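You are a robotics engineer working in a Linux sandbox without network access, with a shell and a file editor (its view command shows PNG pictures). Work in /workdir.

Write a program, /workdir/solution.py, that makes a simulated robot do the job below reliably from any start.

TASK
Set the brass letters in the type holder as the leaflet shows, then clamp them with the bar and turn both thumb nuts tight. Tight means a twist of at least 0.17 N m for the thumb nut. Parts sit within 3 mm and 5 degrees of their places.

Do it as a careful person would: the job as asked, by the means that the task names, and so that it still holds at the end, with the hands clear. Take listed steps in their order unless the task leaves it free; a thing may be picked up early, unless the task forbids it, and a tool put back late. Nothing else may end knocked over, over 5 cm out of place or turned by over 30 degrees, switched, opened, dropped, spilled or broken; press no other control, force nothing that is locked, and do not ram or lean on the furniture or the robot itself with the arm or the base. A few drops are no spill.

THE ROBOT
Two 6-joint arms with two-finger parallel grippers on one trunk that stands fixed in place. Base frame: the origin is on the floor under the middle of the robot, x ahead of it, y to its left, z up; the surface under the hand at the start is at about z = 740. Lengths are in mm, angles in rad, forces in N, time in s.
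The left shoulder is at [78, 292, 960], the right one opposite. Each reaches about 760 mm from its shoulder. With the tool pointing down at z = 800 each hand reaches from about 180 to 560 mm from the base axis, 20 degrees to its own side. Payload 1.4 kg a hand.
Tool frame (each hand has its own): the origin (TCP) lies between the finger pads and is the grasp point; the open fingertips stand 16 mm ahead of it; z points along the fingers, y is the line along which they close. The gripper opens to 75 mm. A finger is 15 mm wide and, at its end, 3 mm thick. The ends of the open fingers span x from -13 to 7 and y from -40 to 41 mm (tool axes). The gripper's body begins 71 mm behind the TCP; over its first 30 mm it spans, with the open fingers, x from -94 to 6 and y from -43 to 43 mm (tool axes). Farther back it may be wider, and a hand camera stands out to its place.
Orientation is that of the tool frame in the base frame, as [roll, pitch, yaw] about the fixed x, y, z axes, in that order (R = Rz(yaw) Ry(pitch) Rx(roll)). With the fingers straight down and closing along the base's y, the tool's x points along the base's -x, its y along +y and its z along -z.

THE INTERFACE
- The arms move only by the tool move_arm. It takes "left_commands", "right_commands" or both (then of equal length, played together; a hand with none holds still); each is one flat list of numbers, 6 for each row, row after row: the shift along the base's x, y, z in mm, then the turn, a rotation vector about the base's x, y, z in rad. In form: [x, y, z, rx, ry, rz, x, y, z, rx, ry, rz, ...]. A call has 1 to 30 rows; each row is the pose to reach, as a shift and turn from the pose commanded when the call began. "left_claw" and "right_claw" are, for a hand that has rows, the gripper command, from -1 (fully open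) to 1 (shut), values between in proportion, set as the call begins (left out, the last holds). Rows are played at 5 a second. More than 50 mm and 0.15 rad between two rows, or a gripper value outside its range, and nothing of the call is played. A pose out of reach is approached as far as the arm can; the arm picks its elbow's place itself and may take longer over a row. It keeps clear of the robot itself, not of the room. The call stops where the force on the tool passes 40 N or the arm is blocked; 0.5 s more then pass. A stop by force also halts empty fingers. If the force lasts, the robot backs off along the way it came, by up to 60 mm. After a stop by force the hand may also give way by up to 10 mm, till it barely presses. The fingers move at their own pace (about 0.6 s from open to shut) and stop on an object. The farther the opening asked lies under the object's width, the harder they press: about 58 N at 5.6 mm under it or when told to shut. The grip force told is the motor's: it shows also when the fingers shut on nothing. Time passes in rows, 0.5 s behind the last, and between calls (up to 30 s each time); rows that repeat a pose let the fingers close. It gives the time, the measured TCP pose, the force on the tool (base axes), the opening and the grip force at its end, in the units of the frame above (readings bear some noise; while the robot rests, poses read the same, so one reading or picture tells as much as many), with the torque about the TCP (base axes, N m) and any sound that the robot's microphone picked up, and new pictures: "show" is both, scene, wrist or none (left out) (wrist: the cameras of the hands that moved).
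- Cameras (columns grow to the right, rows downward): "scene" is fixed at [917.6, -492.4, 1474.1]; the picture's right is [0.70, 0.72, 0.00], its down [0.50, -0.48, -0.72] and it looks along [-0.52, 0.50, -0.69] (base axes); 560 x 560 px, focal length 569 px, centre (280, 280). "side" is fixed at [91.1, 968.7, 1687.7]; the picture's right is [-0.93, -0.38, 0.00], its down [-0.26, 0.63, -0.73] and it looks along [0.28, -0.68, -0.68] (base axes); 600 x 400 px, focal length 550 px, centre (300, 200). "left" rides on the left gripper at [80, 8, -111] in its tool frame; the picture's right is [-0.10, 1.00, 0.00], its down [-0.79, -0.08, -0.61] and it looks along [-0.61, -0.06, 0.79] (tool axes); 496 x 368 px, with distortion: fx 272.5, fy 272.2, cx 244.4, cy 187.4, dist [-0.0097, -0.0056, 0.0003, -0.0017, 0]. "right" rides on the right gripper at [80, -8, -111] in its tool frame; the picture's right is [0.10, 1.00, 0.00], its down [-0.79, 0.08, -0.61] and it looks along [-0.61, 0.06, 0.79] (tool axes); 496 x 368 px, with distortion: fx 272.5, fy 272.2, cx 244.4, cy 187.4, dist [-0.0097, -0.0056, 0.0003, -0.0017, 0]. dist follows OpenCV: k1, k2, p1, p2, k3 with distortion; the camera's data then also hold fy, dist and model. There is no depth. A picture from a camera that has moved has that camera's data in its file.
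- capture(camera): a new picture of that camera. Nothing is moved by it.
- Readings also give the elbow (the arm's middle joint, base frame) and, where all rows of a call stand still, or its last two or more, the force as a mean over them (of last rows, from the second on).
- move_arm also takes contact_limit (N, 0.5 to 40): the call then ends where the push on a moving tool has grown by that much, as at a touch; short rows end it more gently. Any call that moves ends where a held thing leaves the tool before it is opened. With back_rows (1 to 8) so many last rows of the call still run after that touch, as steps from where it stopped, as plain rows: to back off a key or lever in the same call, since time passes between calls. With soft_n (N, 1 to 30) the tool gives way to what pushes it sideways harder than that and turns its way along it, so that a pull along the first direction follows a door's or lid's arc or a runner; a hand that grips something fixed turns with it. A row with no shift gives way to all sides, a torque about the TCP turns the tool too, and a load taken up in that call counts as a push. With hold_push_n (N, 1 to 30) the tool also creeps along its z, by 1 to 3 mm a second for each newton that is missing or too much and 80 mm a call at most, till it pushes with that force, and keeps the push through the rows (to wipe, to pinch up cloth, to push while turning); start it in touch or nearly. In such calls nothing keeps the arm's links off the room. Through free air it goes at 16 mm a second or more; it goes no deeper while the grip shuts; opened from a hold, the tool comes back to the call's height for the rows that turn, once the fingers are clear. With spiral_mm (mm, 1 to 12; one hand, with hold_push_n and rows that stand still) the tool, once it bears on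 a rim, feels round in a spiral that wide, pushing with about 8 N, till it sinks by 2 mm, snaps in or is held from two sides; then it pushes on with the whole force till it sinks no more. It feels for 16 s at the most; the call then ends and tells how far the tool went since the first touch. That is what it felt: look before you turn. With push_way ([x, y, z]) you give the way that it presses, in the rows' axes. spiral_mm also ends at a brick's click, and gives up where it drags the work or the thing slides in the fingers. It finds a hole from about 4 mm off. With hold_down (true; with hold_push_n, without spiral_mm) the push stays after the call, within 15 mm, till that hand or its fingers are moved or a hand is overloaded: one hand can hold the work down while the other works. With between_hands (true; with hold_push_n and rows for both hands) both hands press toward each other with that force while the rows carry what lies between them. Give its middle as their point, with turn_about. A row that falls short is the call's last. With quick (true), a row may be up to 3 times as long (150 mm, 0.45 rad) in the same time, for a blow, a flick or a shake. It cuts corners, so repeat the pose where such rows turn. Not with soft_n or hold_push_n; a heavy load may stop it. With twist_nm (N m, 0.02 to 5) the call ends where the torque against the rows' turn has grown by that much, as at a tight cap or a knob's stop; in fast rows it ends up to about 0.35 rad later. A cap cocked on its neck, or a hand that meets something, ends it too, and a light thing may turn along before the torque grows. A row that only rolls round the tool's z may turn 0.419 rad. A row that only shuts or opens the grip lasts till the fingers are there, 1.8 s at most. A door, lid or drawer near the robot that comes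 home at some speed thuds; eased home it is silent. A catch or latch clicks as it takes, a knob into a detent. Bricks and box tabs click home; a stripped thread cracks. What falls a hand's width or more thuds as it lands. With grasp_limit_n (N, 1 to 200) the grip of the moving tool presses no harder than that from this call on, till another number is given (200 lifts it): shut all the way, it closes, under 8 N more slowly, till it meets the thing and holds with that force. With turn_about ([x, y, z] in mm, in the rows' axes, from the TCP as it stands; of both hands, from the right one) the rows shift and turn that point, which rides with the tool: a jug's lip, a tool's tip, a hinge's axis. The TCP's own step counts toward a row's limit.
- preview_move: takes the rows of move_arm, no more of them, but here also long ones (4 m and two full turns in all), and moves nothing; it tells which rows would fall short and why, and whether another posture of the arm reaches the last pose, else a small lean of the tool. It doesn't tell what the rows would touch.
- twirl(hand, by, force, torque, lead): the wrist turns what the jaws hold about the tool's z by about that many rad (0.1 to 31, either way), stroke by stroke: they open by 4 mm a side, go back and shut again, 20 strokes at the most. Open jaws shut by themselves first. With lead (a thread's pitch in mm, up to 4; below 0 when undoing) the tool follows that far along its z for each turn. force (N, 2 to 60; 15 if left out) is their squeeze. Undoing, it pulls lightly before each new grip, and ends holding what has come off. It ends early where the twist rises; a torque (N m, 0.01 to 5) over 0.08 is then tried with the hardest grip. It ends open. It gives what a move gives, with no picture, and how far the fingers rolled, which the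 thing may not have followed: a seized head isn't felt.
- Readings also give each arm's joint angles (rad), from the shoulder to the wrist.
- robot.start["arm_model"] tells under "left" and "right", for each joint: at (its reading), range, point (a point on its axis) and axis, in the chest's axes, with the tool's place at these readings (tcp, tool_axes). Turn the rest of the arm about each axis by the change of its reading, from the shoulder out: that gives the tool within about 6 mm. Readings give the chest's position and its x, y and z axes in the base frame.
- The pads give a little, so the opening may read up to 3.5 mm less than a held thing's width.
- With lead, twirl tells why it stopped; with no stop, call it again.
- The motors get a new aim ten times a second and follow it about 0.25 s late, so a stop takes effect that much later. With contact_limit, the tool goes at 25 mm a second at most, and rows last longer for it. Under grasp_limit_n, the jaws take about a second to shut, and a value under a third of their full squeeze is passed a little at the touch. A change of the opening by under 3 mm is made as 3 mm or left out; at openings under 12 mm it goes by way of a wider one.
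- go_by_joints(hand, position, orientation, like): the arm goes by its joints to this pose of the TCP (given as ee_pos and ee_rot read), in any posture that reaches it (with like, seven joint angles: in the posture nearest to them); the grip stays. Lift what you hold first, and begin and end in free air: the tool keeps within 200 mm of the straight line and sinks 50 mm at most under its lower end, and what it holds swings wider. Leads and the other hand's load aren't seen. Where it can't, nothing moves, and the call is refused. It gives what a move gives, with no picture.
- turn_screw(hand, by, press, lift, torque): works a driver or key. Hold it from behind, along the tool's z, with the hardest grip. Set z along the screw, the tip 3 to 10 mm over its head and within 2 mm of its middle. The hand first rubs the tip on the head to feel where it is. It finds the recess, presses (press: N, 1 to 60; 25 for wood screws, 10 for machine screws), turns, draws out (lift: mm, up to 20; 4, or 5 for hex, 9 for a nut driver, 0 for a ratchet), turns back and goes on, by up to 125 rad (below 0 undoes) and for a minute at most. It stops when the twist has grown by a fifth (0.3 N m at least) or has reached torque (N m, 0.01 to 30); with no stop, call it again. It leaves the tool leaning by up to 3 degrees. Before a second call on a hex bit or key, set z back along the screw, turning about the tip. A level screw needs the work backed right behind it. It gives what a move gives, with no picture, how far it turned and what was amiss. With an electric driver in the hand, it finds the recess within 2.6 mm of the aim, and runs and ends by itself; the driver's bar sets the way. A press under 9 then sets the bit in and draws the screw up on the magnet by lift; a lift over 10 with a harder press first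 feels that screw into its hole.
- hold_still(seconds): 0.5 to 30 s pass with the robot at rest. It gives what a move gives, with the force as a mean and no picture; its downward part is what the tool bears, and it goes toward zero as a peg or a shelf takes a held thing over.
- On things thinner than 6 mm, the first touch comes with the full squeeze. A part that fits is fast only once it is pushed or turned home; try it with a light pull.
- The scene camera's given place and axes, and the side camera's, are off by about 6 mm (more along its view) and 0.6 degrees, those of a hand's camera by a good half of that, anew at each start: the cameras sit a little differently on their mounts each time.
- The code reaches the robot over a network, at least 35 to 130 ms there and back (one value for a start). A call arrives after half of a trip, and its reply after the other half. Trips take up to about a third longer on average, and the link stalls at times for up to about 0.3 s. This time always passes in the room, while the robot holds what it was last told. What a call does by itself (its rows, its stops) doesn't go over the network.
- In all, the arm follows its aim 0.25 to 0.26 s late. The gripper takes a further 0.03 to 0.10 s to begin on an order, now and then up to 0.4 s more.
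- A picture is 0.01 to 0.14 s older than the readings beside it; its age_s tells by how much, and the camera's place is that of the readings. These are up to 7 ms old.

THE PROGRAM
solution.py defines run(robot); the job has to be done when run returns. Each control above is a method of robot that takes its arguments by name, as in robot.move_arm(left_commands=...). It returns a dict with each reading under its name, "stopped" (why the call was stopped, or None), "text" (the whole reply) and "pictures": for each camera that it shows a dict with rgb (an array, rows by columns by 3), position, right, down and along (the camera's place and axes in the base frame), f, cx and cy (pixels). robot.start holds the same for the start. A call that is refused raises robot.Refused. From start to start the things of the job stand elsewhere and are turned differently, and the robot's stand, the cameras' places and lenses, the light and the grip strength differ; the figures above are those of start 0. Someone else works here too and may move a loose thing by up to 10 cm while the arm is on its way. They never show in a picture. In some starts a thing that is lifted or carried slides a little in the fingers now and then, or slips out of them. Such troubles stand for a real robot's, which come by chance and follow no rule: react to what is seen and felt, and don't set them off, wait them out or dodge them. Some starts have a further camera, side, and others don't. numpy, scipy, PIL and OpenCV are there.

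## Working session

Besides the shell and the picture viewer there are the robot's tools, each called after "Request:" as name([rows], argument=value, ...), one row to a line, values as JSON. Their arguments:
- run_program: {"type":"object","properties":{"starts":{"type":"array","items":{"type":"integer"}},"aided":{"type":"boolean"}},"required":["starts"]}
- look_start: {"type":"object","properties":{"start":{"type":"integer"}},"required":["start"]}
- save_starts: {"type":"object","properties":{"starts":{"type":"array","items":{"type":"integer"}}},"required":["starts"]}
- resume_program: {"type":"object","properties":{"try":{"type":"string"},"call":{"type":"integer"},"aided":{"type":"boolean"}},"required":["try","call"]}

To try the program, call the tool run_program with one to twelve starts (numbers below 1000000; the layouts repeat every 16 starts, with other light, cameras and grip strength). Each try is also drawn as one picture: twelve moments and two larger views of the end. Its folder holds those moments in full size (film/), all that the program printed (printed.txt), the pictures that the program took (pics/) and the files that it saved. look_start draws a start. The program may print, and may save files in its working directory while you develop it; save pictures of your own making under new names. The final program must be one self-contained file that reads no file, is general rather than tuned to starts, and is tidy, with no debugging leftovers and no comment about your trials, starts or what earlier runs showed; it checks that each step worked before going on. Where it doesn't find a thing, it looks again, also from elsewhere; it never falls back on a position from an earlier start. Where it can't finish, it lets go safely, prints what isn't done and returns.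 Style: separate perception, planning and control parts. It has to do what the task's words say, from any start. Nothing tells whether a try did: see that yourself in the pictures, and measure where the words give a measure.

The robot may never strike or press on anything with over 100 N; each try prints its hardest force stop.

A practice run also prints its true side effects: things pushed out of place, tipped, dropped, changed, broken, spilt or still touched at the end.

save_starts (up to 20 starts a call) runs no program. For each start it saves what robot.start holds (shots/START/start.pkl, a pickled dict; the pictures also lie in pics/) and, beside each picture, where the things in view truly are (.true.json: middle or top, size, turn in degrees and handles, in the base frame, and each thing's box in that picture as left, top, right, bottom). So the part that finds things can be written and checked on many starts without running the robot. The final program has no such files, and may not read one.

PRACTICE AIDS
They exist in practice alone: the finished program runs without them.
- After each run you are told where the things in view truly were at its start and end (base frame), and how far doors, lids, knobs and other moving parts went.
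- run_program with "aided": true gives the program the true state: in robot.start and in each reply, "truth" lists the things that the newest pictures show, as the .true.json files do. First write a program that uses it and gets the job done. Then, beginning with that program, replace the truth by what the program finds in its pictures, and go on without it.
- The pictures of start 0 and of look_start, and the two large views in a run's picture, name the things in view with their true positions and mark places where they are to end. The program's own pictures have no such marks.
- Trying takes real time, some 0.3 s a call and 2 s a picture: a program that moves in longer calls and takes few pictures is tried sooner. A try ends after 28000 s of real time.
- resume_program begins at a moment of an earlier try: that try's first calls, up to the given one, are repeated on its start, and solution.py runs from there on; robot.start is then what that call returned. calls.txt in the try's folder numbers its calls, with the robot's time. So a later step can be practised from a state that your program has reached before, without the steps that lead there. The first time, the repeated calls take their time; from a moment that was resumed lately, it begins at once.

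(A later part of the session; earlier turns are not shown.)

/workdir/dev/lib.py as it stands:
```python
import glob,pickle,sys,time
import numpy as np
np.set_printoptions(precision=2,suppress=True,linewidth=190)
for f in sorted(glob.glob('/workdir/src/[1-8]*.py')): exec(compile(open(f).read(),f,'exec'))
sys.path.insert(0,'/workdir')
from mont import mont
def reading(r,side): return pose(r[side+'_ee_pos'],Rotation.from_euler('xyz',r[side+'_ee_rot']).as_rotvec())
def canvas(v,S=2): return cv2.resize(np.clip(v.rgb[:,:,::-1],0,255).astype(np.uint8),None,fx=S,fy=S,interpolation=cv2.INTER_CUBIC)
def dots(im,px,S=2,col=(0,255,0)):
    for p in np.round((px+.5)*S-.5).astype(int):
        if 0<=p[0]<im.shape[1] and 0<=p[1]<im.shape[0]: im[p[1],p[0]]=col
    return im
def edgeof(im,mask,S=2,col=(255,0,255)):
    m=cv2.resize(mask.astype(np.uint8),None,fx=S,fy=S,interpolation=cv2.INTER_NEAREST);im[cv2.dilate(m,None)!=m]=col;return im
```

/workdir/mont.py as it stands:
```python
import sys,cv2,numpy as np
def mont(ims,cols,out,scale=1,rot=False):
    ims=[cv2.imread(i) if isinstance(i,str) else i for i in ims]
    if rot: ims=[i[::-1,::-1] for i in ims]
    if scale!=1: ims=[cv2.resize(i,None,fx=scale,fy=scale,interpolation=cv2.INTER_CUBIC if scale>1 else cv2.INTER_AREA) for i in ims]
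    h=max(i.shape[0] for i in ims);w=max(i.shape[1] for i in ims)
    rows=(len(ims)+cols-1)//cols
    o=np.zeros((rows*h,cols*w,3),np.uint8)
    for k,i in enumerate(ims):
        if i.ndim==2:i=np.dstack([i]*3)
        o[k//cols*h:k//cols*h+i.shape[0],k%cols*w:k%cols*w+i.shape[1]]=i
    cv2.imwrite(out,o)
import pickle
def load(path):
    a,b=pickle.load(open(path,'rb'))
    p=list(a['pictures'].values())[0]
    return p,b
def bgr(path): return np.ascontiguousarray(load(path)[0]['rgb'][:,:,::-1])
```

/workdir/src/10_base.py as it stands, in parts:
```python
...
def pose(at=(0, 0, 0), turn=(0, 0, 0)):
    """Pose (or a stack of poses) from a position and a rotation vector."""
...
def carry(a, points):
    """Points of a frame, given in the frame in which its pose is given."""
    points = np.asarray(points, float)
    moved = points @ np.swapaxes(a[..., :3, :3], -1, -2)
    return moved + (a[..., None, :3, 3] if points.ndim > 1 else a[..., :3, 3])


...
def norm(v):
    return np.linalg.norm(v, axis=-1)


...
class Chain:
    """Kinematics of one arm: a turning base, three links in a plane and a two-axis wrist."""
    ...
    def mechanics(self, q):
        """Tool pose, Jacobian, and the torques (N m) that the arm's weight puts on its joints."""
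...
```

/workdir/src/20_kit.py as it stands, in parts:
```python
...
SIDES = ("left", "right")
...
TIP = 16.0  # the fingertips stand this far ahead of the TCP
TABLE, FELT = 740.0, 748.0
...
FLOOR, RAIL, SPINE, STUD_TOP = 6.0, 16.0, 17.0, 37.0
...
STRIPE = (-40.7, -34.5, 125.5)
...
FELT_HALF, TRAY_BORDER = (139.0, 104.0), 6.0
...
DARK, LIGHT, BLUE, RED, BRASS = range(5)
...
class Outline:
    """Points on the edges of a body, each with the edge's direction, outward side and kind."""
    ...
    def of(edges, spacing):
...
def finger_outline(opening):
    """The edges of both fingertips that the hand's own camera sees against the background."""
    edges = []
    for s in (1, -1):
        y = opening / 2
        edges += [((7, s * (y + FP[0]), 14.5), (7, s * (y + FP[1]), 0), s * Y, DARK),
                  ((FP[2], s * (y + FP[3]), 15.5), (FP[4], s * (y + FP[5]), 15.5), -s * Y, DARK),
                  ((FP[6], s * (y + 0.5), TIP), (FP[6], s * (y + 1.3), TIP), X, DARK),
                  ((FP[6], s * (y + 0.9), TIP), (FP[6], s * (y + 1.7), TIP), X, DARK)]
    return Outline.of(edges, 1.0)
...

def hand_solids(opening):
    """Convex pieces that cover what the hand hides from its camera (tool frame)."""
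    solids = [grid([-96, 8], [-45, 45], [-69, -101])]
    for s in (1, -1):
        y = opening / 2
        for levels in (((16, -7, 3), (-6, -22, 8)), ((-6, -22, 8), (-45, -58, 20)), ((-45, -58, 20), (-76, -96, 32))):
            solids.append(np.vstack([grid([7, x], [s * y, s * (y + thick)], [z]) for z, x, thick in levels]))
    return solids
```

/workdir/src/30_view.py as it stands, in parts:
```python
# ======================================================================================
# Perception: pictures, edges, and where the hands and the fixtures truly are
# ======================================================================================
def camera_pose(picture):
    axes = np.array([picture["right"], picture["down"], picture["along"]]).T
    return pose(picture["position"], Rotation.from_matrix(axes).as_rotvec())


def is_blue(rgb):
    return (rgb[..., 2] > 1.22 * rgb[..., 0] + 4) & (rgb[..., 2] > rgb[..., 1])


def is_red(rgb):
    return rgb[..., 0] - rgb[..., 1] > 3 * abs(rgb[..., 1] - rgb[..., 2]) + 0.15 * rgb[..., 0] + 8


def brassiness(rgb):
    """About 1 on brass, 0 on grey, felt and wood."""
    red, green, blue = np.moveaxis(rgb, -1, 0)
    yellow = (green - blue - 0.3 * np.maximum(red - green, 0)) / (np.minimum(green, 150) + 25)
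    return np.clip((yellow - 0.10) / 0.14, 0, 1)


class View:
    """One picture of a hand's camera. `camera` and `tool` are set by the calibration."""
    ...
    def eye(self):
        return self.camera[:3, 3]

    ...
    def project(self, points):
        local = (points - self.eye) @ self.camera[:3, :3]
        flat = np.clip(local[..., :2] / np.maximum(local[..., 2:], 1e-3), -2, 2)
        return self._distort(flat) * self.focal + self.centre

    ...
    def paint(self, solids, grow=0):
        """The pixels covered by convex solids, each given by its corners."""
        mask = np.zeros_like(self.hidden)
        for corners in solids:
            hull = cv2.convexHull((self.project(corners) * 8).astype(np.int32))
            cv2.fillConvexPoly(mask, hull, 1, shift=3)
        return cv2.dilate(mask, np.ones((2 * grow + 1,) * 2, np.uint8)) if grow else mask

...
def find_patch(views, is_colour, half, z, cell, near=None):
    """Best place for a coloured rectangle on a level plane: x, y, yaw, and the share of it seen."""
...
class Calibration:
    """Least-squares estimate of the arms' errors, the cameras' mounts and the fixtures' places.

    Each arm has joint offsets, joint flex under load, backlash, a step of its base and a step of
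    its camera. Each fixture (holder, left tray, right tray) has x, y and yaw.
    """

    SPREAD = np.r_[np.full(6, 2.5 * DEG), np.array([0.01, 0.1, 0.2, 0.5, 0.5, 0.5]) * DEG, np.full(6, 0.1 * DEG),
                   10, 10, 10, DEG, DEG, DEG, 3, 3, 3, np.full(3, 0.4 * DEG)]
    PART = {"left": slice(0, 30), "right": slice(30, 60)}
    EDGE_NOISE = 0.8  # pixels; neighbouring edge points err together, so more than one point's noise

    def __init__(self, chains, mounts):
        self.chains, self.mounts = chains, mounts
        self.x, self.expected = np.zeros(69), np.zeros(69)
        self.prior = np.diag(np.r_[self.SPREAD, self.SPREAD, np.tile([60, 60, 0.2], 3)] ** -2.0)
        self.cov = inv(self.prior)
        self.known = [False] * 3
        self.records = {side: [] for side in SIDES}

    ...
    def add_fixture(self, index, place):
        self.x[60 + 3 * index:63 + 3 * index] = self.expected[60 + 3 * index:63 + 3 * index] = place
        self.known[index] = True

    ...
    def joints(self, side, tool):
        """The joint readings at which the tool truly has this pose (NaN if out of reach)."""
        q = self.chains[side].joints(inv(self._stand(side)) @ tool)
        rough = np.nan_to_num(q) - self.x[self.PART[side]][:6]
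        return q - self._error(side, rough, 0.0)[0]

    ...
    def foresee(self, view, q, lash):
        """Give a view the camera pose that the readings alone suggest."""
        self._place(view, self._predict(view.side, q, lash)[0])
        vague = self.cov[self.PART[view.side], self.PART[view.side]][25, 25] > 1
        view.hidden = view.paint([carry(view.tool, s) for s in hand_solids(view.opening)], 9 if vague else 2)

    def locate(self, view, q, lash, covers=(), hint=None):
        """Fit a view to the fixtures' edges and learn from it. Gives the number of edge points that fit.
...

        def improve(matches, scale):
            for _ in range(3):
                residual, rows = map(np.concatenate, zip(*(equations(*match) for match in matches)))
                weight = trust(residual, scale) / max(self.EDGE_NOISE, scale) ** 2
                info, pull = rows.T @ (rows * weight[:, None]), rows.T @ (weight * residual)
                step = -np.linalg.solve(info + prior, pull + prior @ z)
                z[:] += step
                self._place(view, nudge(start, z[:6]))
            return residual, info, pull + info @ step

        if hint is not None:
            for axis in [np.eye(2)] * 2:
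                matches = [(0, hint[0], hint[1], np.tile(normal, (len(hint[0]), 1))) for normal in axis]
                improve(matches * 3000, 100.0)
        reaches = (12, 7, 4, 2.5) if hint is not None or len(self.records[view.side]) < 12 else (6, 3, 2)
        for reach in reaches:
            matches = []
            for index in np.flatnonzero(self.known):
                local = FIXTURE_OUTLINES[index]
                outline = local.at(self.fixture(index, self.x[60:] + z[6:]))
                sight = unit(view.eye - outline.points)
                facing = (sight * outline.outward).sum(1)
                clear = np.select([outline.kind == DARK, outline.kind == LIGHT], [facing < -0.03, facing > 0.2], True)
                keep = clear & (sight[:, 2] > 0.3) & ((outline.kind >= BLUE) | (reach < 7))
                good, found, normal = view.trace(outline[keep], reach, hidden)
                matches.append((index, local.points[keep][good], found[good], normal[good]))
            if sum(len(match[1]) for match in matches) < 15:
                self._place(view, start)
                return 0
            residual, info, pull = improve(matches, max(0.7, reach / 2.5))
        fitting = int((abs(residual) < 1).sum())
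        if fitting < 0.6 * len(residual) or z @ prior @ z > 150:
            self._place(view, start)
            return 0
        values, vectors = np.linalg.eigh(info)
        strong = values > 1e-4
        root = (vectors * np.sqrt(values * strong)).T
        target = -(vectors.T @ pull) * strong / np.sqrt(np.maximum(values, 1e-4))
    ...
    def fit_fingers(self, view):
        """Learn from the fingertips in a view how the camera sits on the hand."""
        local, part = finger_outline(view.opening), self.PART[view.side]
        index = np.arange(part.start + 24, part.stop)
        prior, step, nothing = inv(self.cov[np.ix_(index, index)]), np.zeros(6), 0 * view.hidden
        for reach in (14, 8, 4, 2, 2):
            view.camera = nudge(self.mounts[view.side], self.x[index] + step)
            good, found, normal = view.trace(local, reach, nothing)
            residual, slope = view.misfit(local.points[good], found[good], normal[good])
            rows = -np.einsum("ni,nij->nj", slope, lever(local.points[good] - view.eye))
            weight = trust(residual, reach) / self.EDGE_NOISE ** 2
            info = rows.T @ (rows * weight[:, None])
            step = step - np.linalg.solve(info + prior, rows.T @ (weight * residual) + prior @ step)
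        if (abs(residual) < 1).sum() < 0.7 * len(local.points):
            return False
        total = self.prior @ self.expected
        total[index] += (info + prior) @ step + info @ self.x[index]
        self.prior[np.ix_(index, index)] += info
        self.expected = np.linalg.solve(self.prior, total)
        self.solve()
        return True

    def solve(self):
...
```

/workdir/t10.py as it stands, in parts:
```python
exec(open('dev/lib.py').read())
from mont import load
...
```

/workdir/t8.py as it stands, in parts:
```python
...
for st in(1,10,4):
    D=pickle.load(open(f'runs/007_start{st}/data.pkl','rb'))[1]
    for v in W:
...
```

View /workdir/pics/m.png

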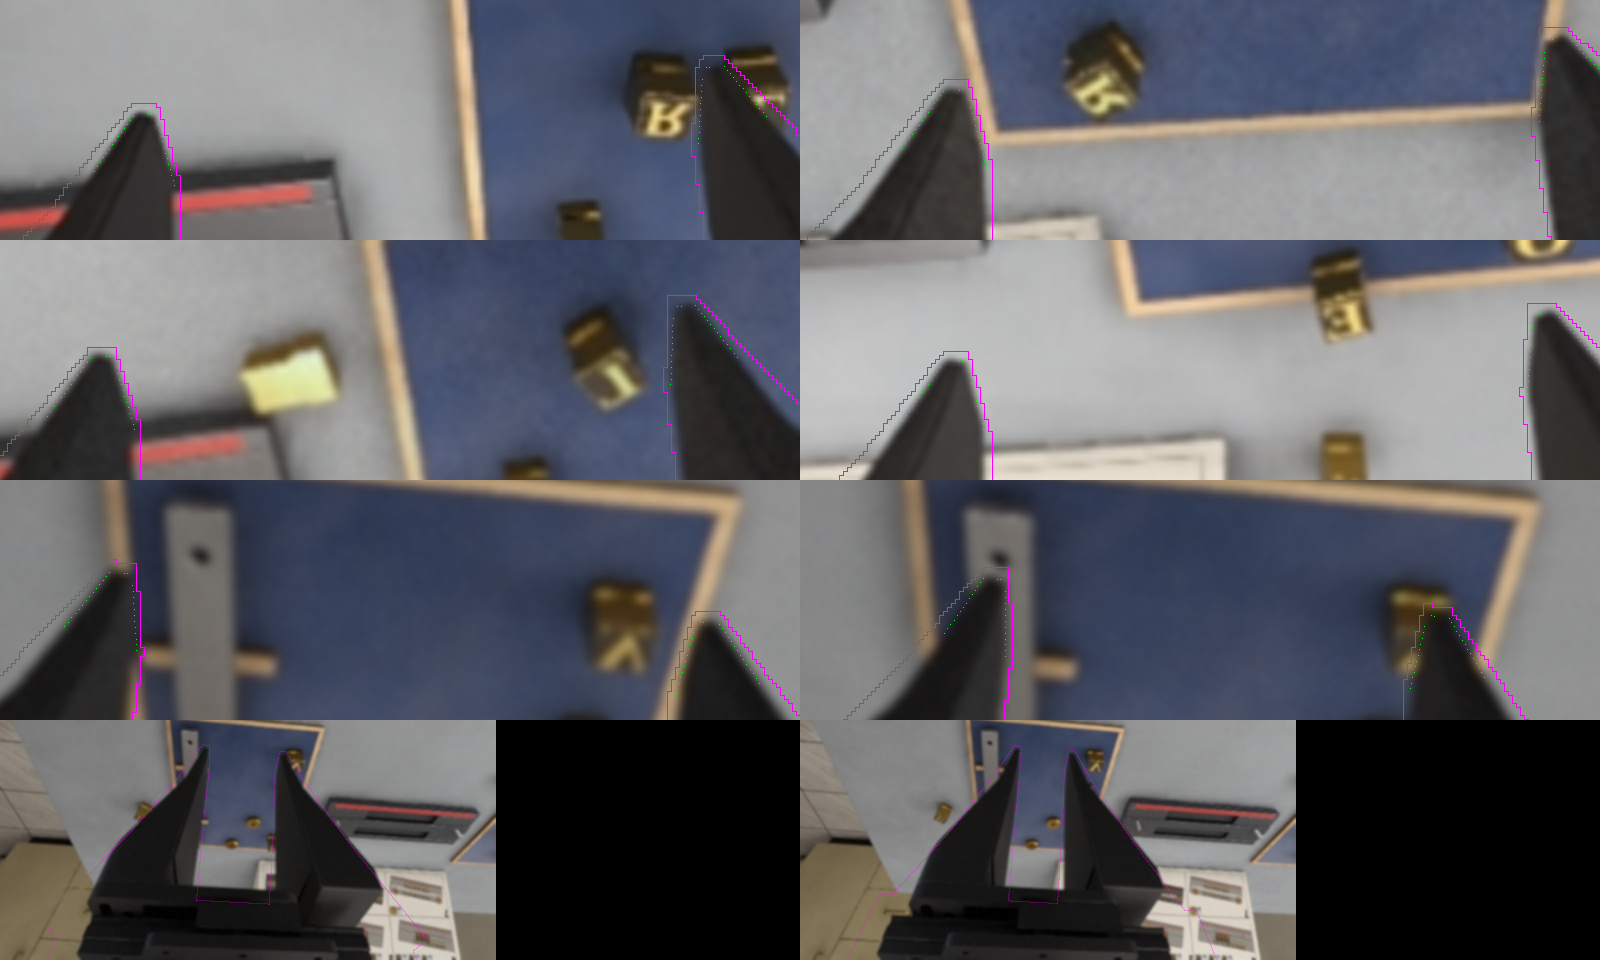

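```bash
cd /workdir; python - <<'E'
s=open('src/20_kit.py').read()
a=s.index("    edges = []\n    for s in (1, -1):\n        y = opening / 2\n        edges += [((7");b=s.index("def hand_solids")
s=s[:a]+'''    edges, y = [], opening / 2
    for s in (1, -1):
        edges += [((7, s * (y + 2.55), 14.5), (7, s * (y + 5.17), 0), s * Y, DARK),
                  ((5, s * (y + 0.23), 15.5), (-7, s * (y + 0.4), 15.5), -s * Y, DARK),
                  ((5.8, s * (y + 0.5), TIP), (5.8, s * (y + 1.3), TIP), X, DARK),
                  ((5.8, s * (y + 0.9), TIP), (5.8, s * (y + 1.7), TIP), X, DARK)]
    return Outline.of(edges, 1.0)


'''+s[b:]
open('src/20_kit.py','w').write(s)
s=open('src/30_view.py').read()
s=s.replace('''        vague = self.cov[self.PART[view.side], self.PART[view.side]][25, 25] > 1
        view.hidden = view.paint([carry(view.tool, s) for s in hand_solids(view.opening)], 9 if vague else 2)
''','''        solids = [carry(view.tool, solid) for solid in hand_solids(view.opening)]
        view.hidden = view.paint(solids, 2 if view.side in self.fingers_seen else 12)
''')
s=s.replace("        self.known = [False] * 3\n","        self.known, self.fingers_seen = [False] * 3, set()\n")
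s=s.replace("        self.expected = np.linalg.solve(self.prior, total)\n","        self.expected = np.linalg.solve(self.prior, total)\n        self.fingers_seen.add(view.side)\n")
s=s.replace("        total[index] += (info + prior) @ step + info @ self.x[index]\n","        total[index] += (info + prior) @ step + info @ self.x[index]\n")
s=s.replace("10, 10, 10, DEG, DEG, DEG, 3, 3, 3,","10, 10, 10, DEG, DEG, DEG, 4, 4, 4,")
s=s.replace('''            for axis in [np.eye(2)] * 2:
                matches = [(0, hint[0], hint[1], np.tile(normal, (len(hint[0]), 1))) for normal in axis]
                improve(matches * 3000, 100.0)
''','''            improve([(0, *hint, np.tile(axis, (len(hint[0]), 1))) for axis in np.eye(2)], 500.0, 3.0)
''')
s=s.replace("def improve(matches, scale):","def improve(matches, scale, noise):").replace("/ max(self.EDGE_NOISE, scale) ** 2","/ noise ** 2")
s=s.replace("improve(matches, max(0.7, reach / 2.5))","improve(matches, max(0.7, reach / 2.5), max(self.EDGE_NOISE, reach / 3))")
open('src/30_view.py','w').write(s)
E
cat > t11.py <<'E'
exec(open('dev/lib.py').read())
OUT={}
for st in(1,10,4):
    s,D=pickle.load(open(f'runs/007_start{st}/data.pkl','rb'))
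    ch={k:Chain(s,k) for k in SIDES};cal=Calibration(ch,{k:inv(reading(s,k))@camera_pose(s['pictures'][k]) for k in SIDES})
    t0=time.time();VV=[]
    for side in SIDES:
        d=[x for x in D if x['side']==side]
        v=View(dict(d[0]['pic'],rgb=np.percentile([x['pic']['rgb'] for x in d[:5]],75,axis=0)),side,75.)
        if 'nof' not in sys.argv:print(st,side,cal.fit_fingers(v),cal.x[cal.PART[side]][24:27])
        log=[];pend=[]
        for i,x in enumerate(d):
            v=View(x['pic'],side,75.);q=ch[side].joints(reading(x['r'],side));lash=np.sign(q-ch[side].joints(pose()@__import__('numpy').eye(4)@(lambda p,R:pose(p,Rotation.from_matrix(R).as_rotvec()))(*__import__('dev.base').base.Kin(s,side).fk(x['q0']))))*(1-x['dith'])
            cal.foresee(v,q,lash);c0=v.tool;hint=None
            if not cal.records[side]:
                pl,sc=find_patch([v],is_red,np.array([3.1,STRIPE[2]]),TABLE+RAIL,2.)
                print('  stripe',pl,sc)
                if sc<.55:continue
                H=pose((*pl[:2],TABLE),pl[2]*Z)@pose((37.6,0,0))
                if not cal.known[0]:cal.add_fixture(0,[*H[:2,3],pl[2]])
                P=np.array([[-37.6,y,RAIL] for y in(-100,100)]);hint=(P,v.project(carry(H,P)))
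            k=1+SIDES.index(side)
            if i>=20 and not cal.known[k]:
                pend.append(v);hy=cal.x[61]
                pl,sc=find_patch(pend,is_blue,np.array(FELT_HALF),FELT,4.,lambda p:(p[...,1]>hy)==(side=='left'))
                print('  tray',pl,sc)
                if sc>.6:cal.add_fixture(k,pl)
            n=cal.locate(v,q,lash,hint=hint)
            log.append((n,*norm(gap(v.tool,c0).reshape(2,3))/[1,DEG]));VV.append((v,q,lash,n))
        print('  ',' '.join('%d:%.1f/%.2f'%l for l in log))
        x=cal.x[cal.PART[side]];print('   off',x[:6]/DEG,'flex',x[6:12]/DEG,'lash',x[12:18]/DEG,'base',x[18:21],x[21:24]/DEG,'mnt',x[24:27],x[27:]/DEG)
    print(cal.x[60:],cal.x[62::3]/DEG,time.time()-t0)
    OUT[st]=(cal.x,[(v.side,v.camera,q,l,n) for v,q,l,n in VV])
E
python t11.py
```

```text
1 left True [-4.96 -6.12  2.19]
  stripe [340.   -52.    -0.03] 1.0528208
  tray [288.   284.    -0.31] 0.2782729
  tray [352. 244.   0.] 0.4352373
  tray [352. 240.   0.] 0.16421805
  tray [352. 240.   0.] 0.16891162
  tray [356. 240.   0.] 0.25775787
  tray [356. 244.   0.] 0.32211092
  tray [356. 244.   0.] 0.26509517
  tray [356. 244.   0.] 0.30788103
  tray [356. 244.   0.] 0.3627334
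  tray [356. 244.   0.] 0.36184615
  tray [356. 244.   0.] 0.37953144
  tray [356. 244.   0.] 0.41475803
  tray [356. 244.   0.] 0.46224454
  tray [356. 244.   0.] 0.4793201
  tray [356. 244.   0.] 0.5027153
  tray [356. 244.   0.] 0.50024515
   259:9.8/1.86 173:1.5/0.48 233:3.1/0.81 205:1.0/0.31 281:1.3/0.25 172:3.4/0.50 283:1.3/0.52 274:7.0/1.47 220:0.8/0.38 187:1.6/0.12 187:5.8/0.77 270:0.3/0.12 216:3.0/0.41 262:0.8/0.17 228:1.1/0.19 210:1.1/0.09 261:0.6/0.09 220:0.9/0.23 191:1.3/0.15 202:0.6/0.15 87:0.9/0.28 44:0.4/0.08 0:0.0/0.00 0:0.0/0.00 44:0.5/0.09 0:0.0/0.00 38:0.6/0.11 112:0.2/0.05 0:0.0/0.00 42:0.3/0.10 0:0.0/0.00 39:0.5/0.08 29:0.4/0.10 83:0.6/0.11 54:0.4/0.11 80:0.3/0.13
   off [ 1.66  0.31 -0.3  -1.73 -0.07 -0.79] flex [0.   0.05 0.02 0.6  0.31 0.  ] lash [-0.09 -0.03 -0.   -0.02 -0.1  -0.03] base [-0.58 -0.25 -1.56] [ 0.31 -0.98  0.23] mnt [-4.81 -7.17  2.48] [-0.27 -0.16 -0.17]
1 right True [ 4.74 -1.6  -1.5 ]
  stripe [336. -56.   0.] 1.1182904
  tray [ 356. -344.    0.] 0.2882637
  tray [ 356. -344.    0.] 0.6753055
   291:15.1/3.39 241:3.3/0.57 285:2.4/0.22 111:4.8/0.78 259:1.0/0.32 270:3.4/0.25 232:1.8/0.24 183:1.5/0.23 260:1.2/0.12 269:0.3/0.04 254:0.2/0.02 151:0.8/0.12 195:0.9/0.09 239:2.3/0.21 257:0.5/0.04 160:1.3/0.20 198:1.1/0.08 164:0.3/0.23 173:1.1/0.11 221:1.6/0.14 0:0.0/0.00 247:0.8/0.17 148:1.1/0.16 0:0.0/0.00 75:0.2/0.13 147:0.7/0.13 95:0.5/0.07 186:0.8/0.06 74:0.3/0.08 58:0.3/0.16 244:0.5/0.04 234:0.4/0.09 26:0.4/0.07 76:0.6/0.07 83:0.8/0.11 9:0.7/0.06
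   off [ 0.94  0.06  0.83 -2.57  2.14  0.35] flex [0.   0.05 0.02 0.42 0.82 0.  ] lash [-0.16 -0.05 -0.04 -0.05 -0.07 -0.04] base [3.63 1.81 2.86] [-0.05 -0.67  0.16] mnt [ 5.77 -1.41 -0.43] [ 0.08 -0.5   0.15]
[ 387.56  -53.23    0.01   -0.     -0.      0.    359.05 -344.11    0.01] [0.38 0.   0.34] 6.459943056106567
10 left True [2.05 2.6  0.11]
  stripe [394. -90.   0.] 0.64519143
  tray [416. 180.   0.] 0.5508383
  tray [416. 180.   0.] 0.8424552
   168:12.9/3.18 291:1.4/1.92 284:1.4/0.17 269:1.5/0.06 175:2.0/0.30 196:1.3/0.14 276:1.7/0.31 227:0.7/0.06 286:0.6/0.04 274:0.5/0.13 250:0.6/0.18 270:0.7/0.09 264:0.8/0.12 220:0.4/0.06 225:1.5/0.17 274:0.5/0.16 226:0.8/0.13 276:1.7/0.22 242:0.5/0.09 243:0.6/0.10 61:0.4/0.12 121:1.4/0.34 161:2.6/0.52 137:1.3/0.30 118:0.4/0.07 69:0.6/0.11 54:0.6/0.09 87:0.7/0.18 154:0.7/0.21 175:0.9/0.13 142:0.4/0.13 107:2.4/0.37 135:1.6/0.27 21:0.6/0.05 52:0.7/0.10 36:0.1/0.07
   off [-2.28  1.07 -0.18 -3.73 -0.55 -1.14] flex [ 0.    0.01 -0.01  0.25  0.3   0.  ] lash [-0.11 -0.03 -0.01 -0.04 -0.04 -0.03] base [0.19 1.14 3.42] [ 0.06 -0.87 -0.38] mnt [2.23 2.77 0.56] [ 0.06 -0.04 -0.13]
10 right True [-2.03  4.07  4.9 ]
  stripe [396.   -92.    -0.03] 0.789534
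  tray [ 392. -404.    0.] 0.44302356
  tray [ 392. -404.    0.] 0.6432651
   211:15.1/2.14 233:4.7/0.58 215:4.6/0.55 235:1.5/0.25 235:3.8/0.45 197:3.4/0.45 250:0.8/0.51 226:1.1/0.30 226:2.0/0.10 277:0.6/0.09 265:0.8/0.25 252:0.7/0.21 206:0.4/0.07 152:0.7/0.15 224:1.6/0.21 244:1.0/0.04 188:0.2/0.10 237:0.7/0.21 265:1.2/0.16 239:1.4/0.11 0:0.0/0.00 43:0.5/0.15 116:1.2/0.56 146:0.6/0.13 16:0.5/0.10 67:0.8/0.15 27:0.4/0.05 50:0.3/0.06 132:0.9/0.11 121:0.5/0.10 162:0.6/0.15 72:1.5/0.18 121:0.5/0.13 84:0.3/0.03 63:0.5/0.12 183:0.5/0.13
   off [-1.9   0.02  0.64  1.56 -2.62 -1.99] flex [0.   0.07 0.04 0.76 0.94 0.  ] lash [-0.15 -0.1   0.   -0.01 -0.06 -0.03] base [ 5.86  0.42 -0.66] [-0.39 -0.88 -0.3 ] mnt [-1.66  4.32  5.34] [-0.08 -0.2   0.19]
[ 429.71 -113.91   -0.03  409.01  175.82   -0.01  391.92 -402.74   -0.03] [-1.47 -0.37 -1.46] 3.509338140487671
4 left True [-1.25 -0.8  -0.2 ]
  stripe [488.   4.   0.] 1.0728642
  tray [420. 288.   0.] 0.41781756
  tray [436. 292.   0.] 0.40606704
  tray [508. 292.   0.] 0.47218433
  tray [508. 292.   0.] 0.53647816
  tray [508. 292.   0.] 0.5846201
  tray [508. 292.   0.] 0.60976696
   270:10.1/2.53 268:2.8/0.35 230:1.1/0.10 188:2.3/0.48 193:2.2/0.27 268:1.5/0.24 213:0.8/0.13 275:1.0/0.21 248:1.7/0.21 235:1.1/0.14 271:0.6/0.06 241:0.6/0.06 223:1.0/0.13 215:0.6/0.05 253:1.0/0.21 222:0.7/0.08 232:0.6/0.11 229:1.3/0.21 182:1.1/0.18 208:0.2/0.07 91:0.3/0.09 49:0.0/0.00 20:0.5/0.10 107:0.3/0.10 162:0.5/0.08 104:1.6/0.12 98:8.5/1.46 18:0.3/0.05 101:1.2/0.18 21:0.9/0.09 32:0.2/0.04 26:0.2/0.05 0:0.0/0.00 31:0.8/0.09 66:0.4/0.09 41:0.3/0.16
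   off [-0.58  0.92  0.42 -3.03 -0.05  0.93] flex [ 0.    0.02 -0.03 -0.08  0.19  0.  ] lash [-0.13 -0.03 -0.01 -0.   -0.08 -0.03] base [0.86 0.63 2.51] [ 0.12 -1.08 -0.1 ] mnt [-1.07 -0.79 -0.31] [ 0.06 -0.06 -0.09]
4 right True [1.42 0.75 4.05]
  stripe [492. -10.   0.] 0.8484252
  tray [ 504. -304.    0.] 0.5051151
  tray [ 480.   -304.      0.38] 0.31181842
  tray [ 504. -296.    0.] 0.40351427
  tray [ 508. -296.    0.] 0.4654447
  tray [ 508. -300.    0.] 0.4485076
  tray [ 508. -300.    0.] 0.4630444
  tray [ 508. -300.    0.] 0.4873084
  tray [ 508. -300.    0.] 0.5041257
  tray [ 508. -300.    0.] 0.47024816
  tray [ 508. -300.    0.] 0.36297038
  tray [ 508. -300.    0.] 0.32908475
  tray [ 508. -300.    0.] 0.34949547
  tray [ 508. -300.    0.] 0.34701875
  tray [ 508. -300.    0.] 0.37316737
  tray [ 508. -300.    0.] 0.37731934
  tray [ 508. -300.    0.] 0.3361966
   236:7.7/2.10 257:1.3/0.17 254:2.6/0.31 166:0.9/0.26 170:1.7/0.17 296:1.0/0.09 145:0.2/0.08 257:0.8/0.09 270:1.2/0.24 138:2.3/0.31 252:1.0/0.06 265:0.8/0.17 209:1.1/0.19 238:0.2/0.06 228:0.9/0.12 215:0.3/0.15 234:0.7/0.08 235:0.5/0.04 151:1.3/0.13 246:0.9/0.11 37:0.4/0.05 45:0.9/0.12 50:1.0/0.19 0:0.0/0.00 98:0.2/0.19 50:0.5/0.08 59:0.3/0.05 19:0.5/0.08 126:0.9/0.18 0:0.0/0.00 89:0.4/0.13 0:0.0/0.00 144:0.3/0.07 21:0.3/0.05 33:0.3/0.06 0:0.0/0.00
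   off [-0.23  0.62 -0.21 -1.69  0.73  0.71] flex [0.   0.02 0.03 0.19 0.11 0.  ] lash [-0.12 -0.03 -0.02 -0.04 -0.08 -0.08] base [-0.51  0.26 -1.37] [ 0.2  -0.97 -0.04] mnt [1.   1.57 3.87] [0.3  0.3  0.19]
[540.38  -8.66  -0.01 463.38 282.    -0.01   0.     0.     0.  ] [-0.58 -0.44  0.  ] 7.169376850128174
```

```bash
cd /workdir; cat > t12.py <<'E'
exec(open('dev/lib.py').read())
ims=[]
P=[pickle.load(open(f'runs/007_start{st}/data.pkl','rb'))[1][i]['pic'] for st,ii in((1,(22,25,27,60)),(10,(22,58)),(4,(21,24,26,57,58,62))) for i in ii]
for p in P:
    v=View(p,'left',75.);im=canvas(v,1);m=np.zeros_like(im);m[...,0]=is_blue(v.rgb)*200;m[...,1]=v.brass*255;m[...,2]=np.maximum(v.brass,is_red(v.rgb))*255
    ims.append(np.vstack([im[:200],m[:200]]))
mont(ims,4,'pics/m.png',.8)
E
python t12.py
```

```text
(no output)
```

View /workdir/pics/m.png

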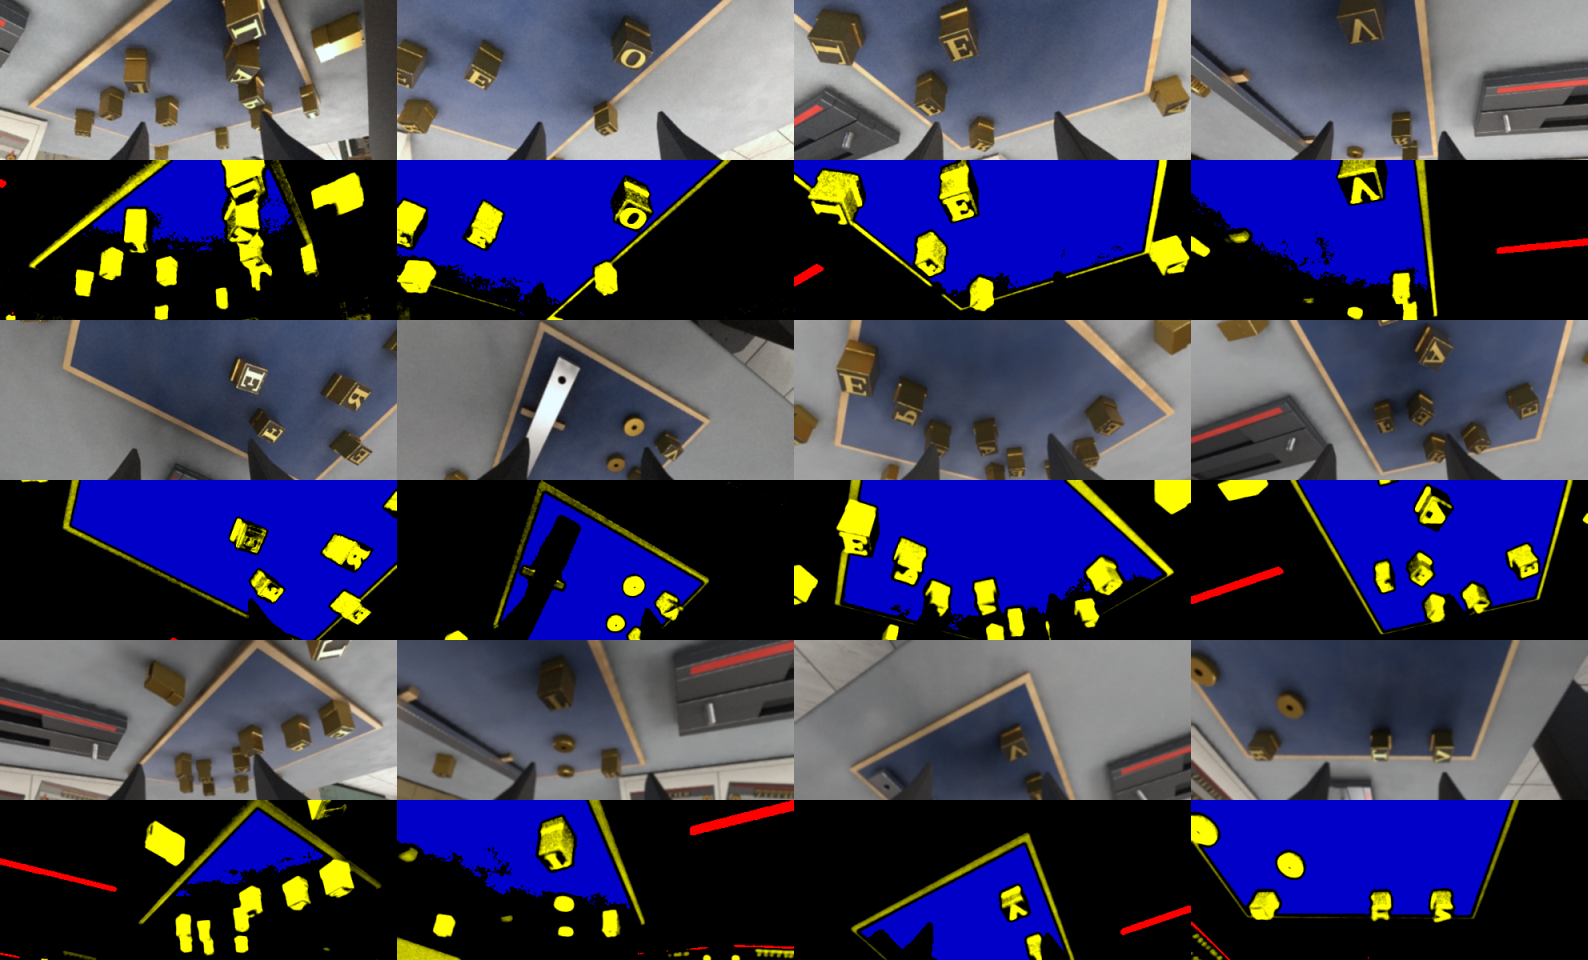

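```bash
cd /workdir; python - <<'E'
s=open('src/30_view.py').read()
s=s.replace("return (rgb[..., 2] > 1.22 * rgb[..., 0] + 4) & (rgb[..., 2] > rgb[..., 1])","return rgb[..., 2] > 1.05 * rgb[..., 0] + 7")
s=s.replace("(green - blue - 0.3 * np.maximum(red - green, 0)) / (np.minimum(green, 150) + 25)","(green - blue - 0.7 * np.maximum(red - green, 0)) / (np.minimum(green, 150) + 25)")
s=s.replace("np.clip((yellow - 0.10) / 0.14, 0, 1)","np.clip((yellow - 0.06) / 0.12, 0, 1) * (red > 0.9 * green)")
open('src/30_view.py','w').write(s)
E
cat > t12.py <<'E'
exec(open('dev/lib.py').read())
ims=[]
P=[pickle.load(open(f'runs/007_start{st}/data.pkl','rb'))[1][i]['pic'] for st,ii in((1,(22,27)),(10,(22,)),(4,(21,))) for i in ii]
P+=[pickle.load(open(f'shots/{i}/start.pkl','rb'))['pictures']['left'] for i in(0,2,3,5,6,7,8,9,11,12,13,15)]
for p in P:
    v=View(p,'left',75.);im=canvas(v,1);m=np.zeros_like(im);m[...,0]=is_blue(v.rgb)*200;m[...,1]=v.brass*255;m[...,2]=np.maximum(v.brass,is_red(v.rgb))*255
    ims.append(np.vstack([im[:180],m[:180]]))
mont(ims,4,'pics/m.png',.8)
E
python t12.py
```

```text
(no output)
```

View /workdir/pics/m.png

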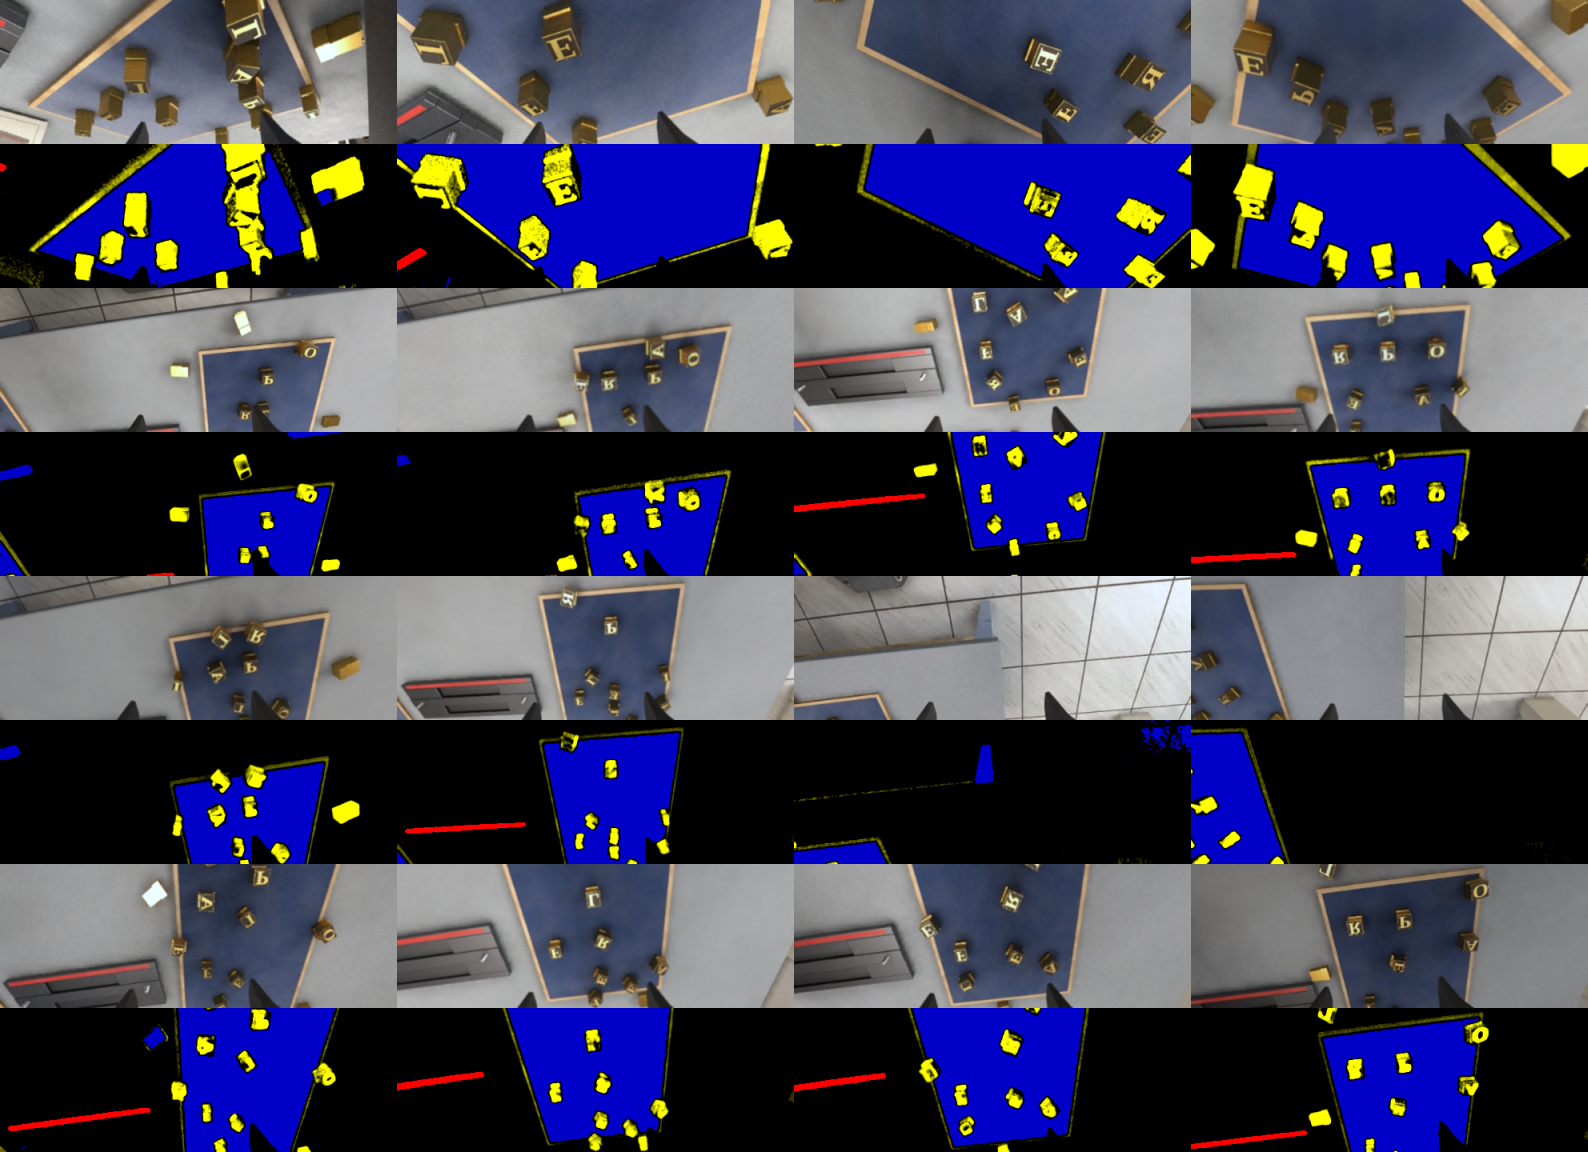

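```bash
cd /workdir; cat > t13.py <<'E'
exec(open('dev/lib.py').read())
from dev.base import Kin
F=np.array([.35,1.25,1.0,.95,.85,.7])
for st in(3,5):
    s=pickle.load(open(f'shots/{st}/start.pkl','rb'));L=pickle.load(open(f'runs/009_start{st}/log.pkl','rb'))[1]
    for side in SIDES:
        K=Kin(s,side);C=Chain(s,side)
        for ip in range(3):
            V=[l for l in L if l['s']==side and l['ip']==ip]
            p,R=K.fk(V[0]['tg']);tau=C.mechanics(C.joints(pose(p,Rotation.from_matrix(R).as_rotvec())))[2]
            W=[l for l in V if l['kind'] in(10,11)];h=np.degrees([l['tg']-l['q0'] for l in W]);m=np.degrees([l['q1']-l['q0'] for l in W])*np.sign(h);k=np.array([.8 if l['kind']==10 else .95 for l in W])[:,None]
            est=np.array([np.median((abs(h)-m/k)[m[:,j]>.15,j]) if (m[:,j]>.15).any() else np.nan for j in range(6)])
            print(st,side,ip,tau,est)
E
python t13.py 2>&1 | grep -v Warn
```

```text
3 left 0 [ 0.    8.68  4.66 -0.13  0.01 -0.  ] [0.29 1.21 0.93 0.8  0.85 0.77]
3 left 1 [ 0.    9.08  5.    0.06 -0.03  0.  ] [0.35 1.3  1.   1.   0.94 0.81]
3 left 2 [ 0.   10.61  5.61  0.39  0.02  0.  ] [ nan 1.33 1.12 0.95 0.92 0.72]
3 right 0 [ 0.    8.66  4.79 -0.06 -0.02  0.  ] [0.04 1.41 0.6  0.94 1.   0.58]
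3 right 1 [ 0.    9.12  4.89  0.01  0.01 -0.  ] [0.38 1.28 0.61 0.67 0.93 0.62]
3 right 2 [ 0.   10.75  5.45  0.31 -0.03  0.  ] [ nan 1.74 0.68 0.76 0.97 0.79]
5 left 0 [ 0.    8.84  4.79 -0.07  0.01 -0.  ] [0.38 1.24 0.84 0.71 0.82 0.66]
5 left 1 [ 0.    9.07  5.13  0.11 -0.02 -0.  ] [ nan 1.21 0.78 0.79 0.8  0.65]
5 left 2 [ 0.   10.65  5.58  0.4   0.03  0.  ] [0.26 1.44 0.98 0.61 0.85 0.65]
5 right 0 [ 0.    8.72  4.76 -0.1   0.   -0.  ] [ nan 1.24 0.83 0.69 0.99 0.74]
5 right 1 [ 0.    9.08  5.07  0.06  0.03 -0.  ] [0.43 1.28 0.71 0.66 1.04 0.63]
5 right 2 [ 0.   10.72  5.44  0.32 -0.04  0.  ] [0.34 1.37 0.71 0.83 0.92 0.59]
```

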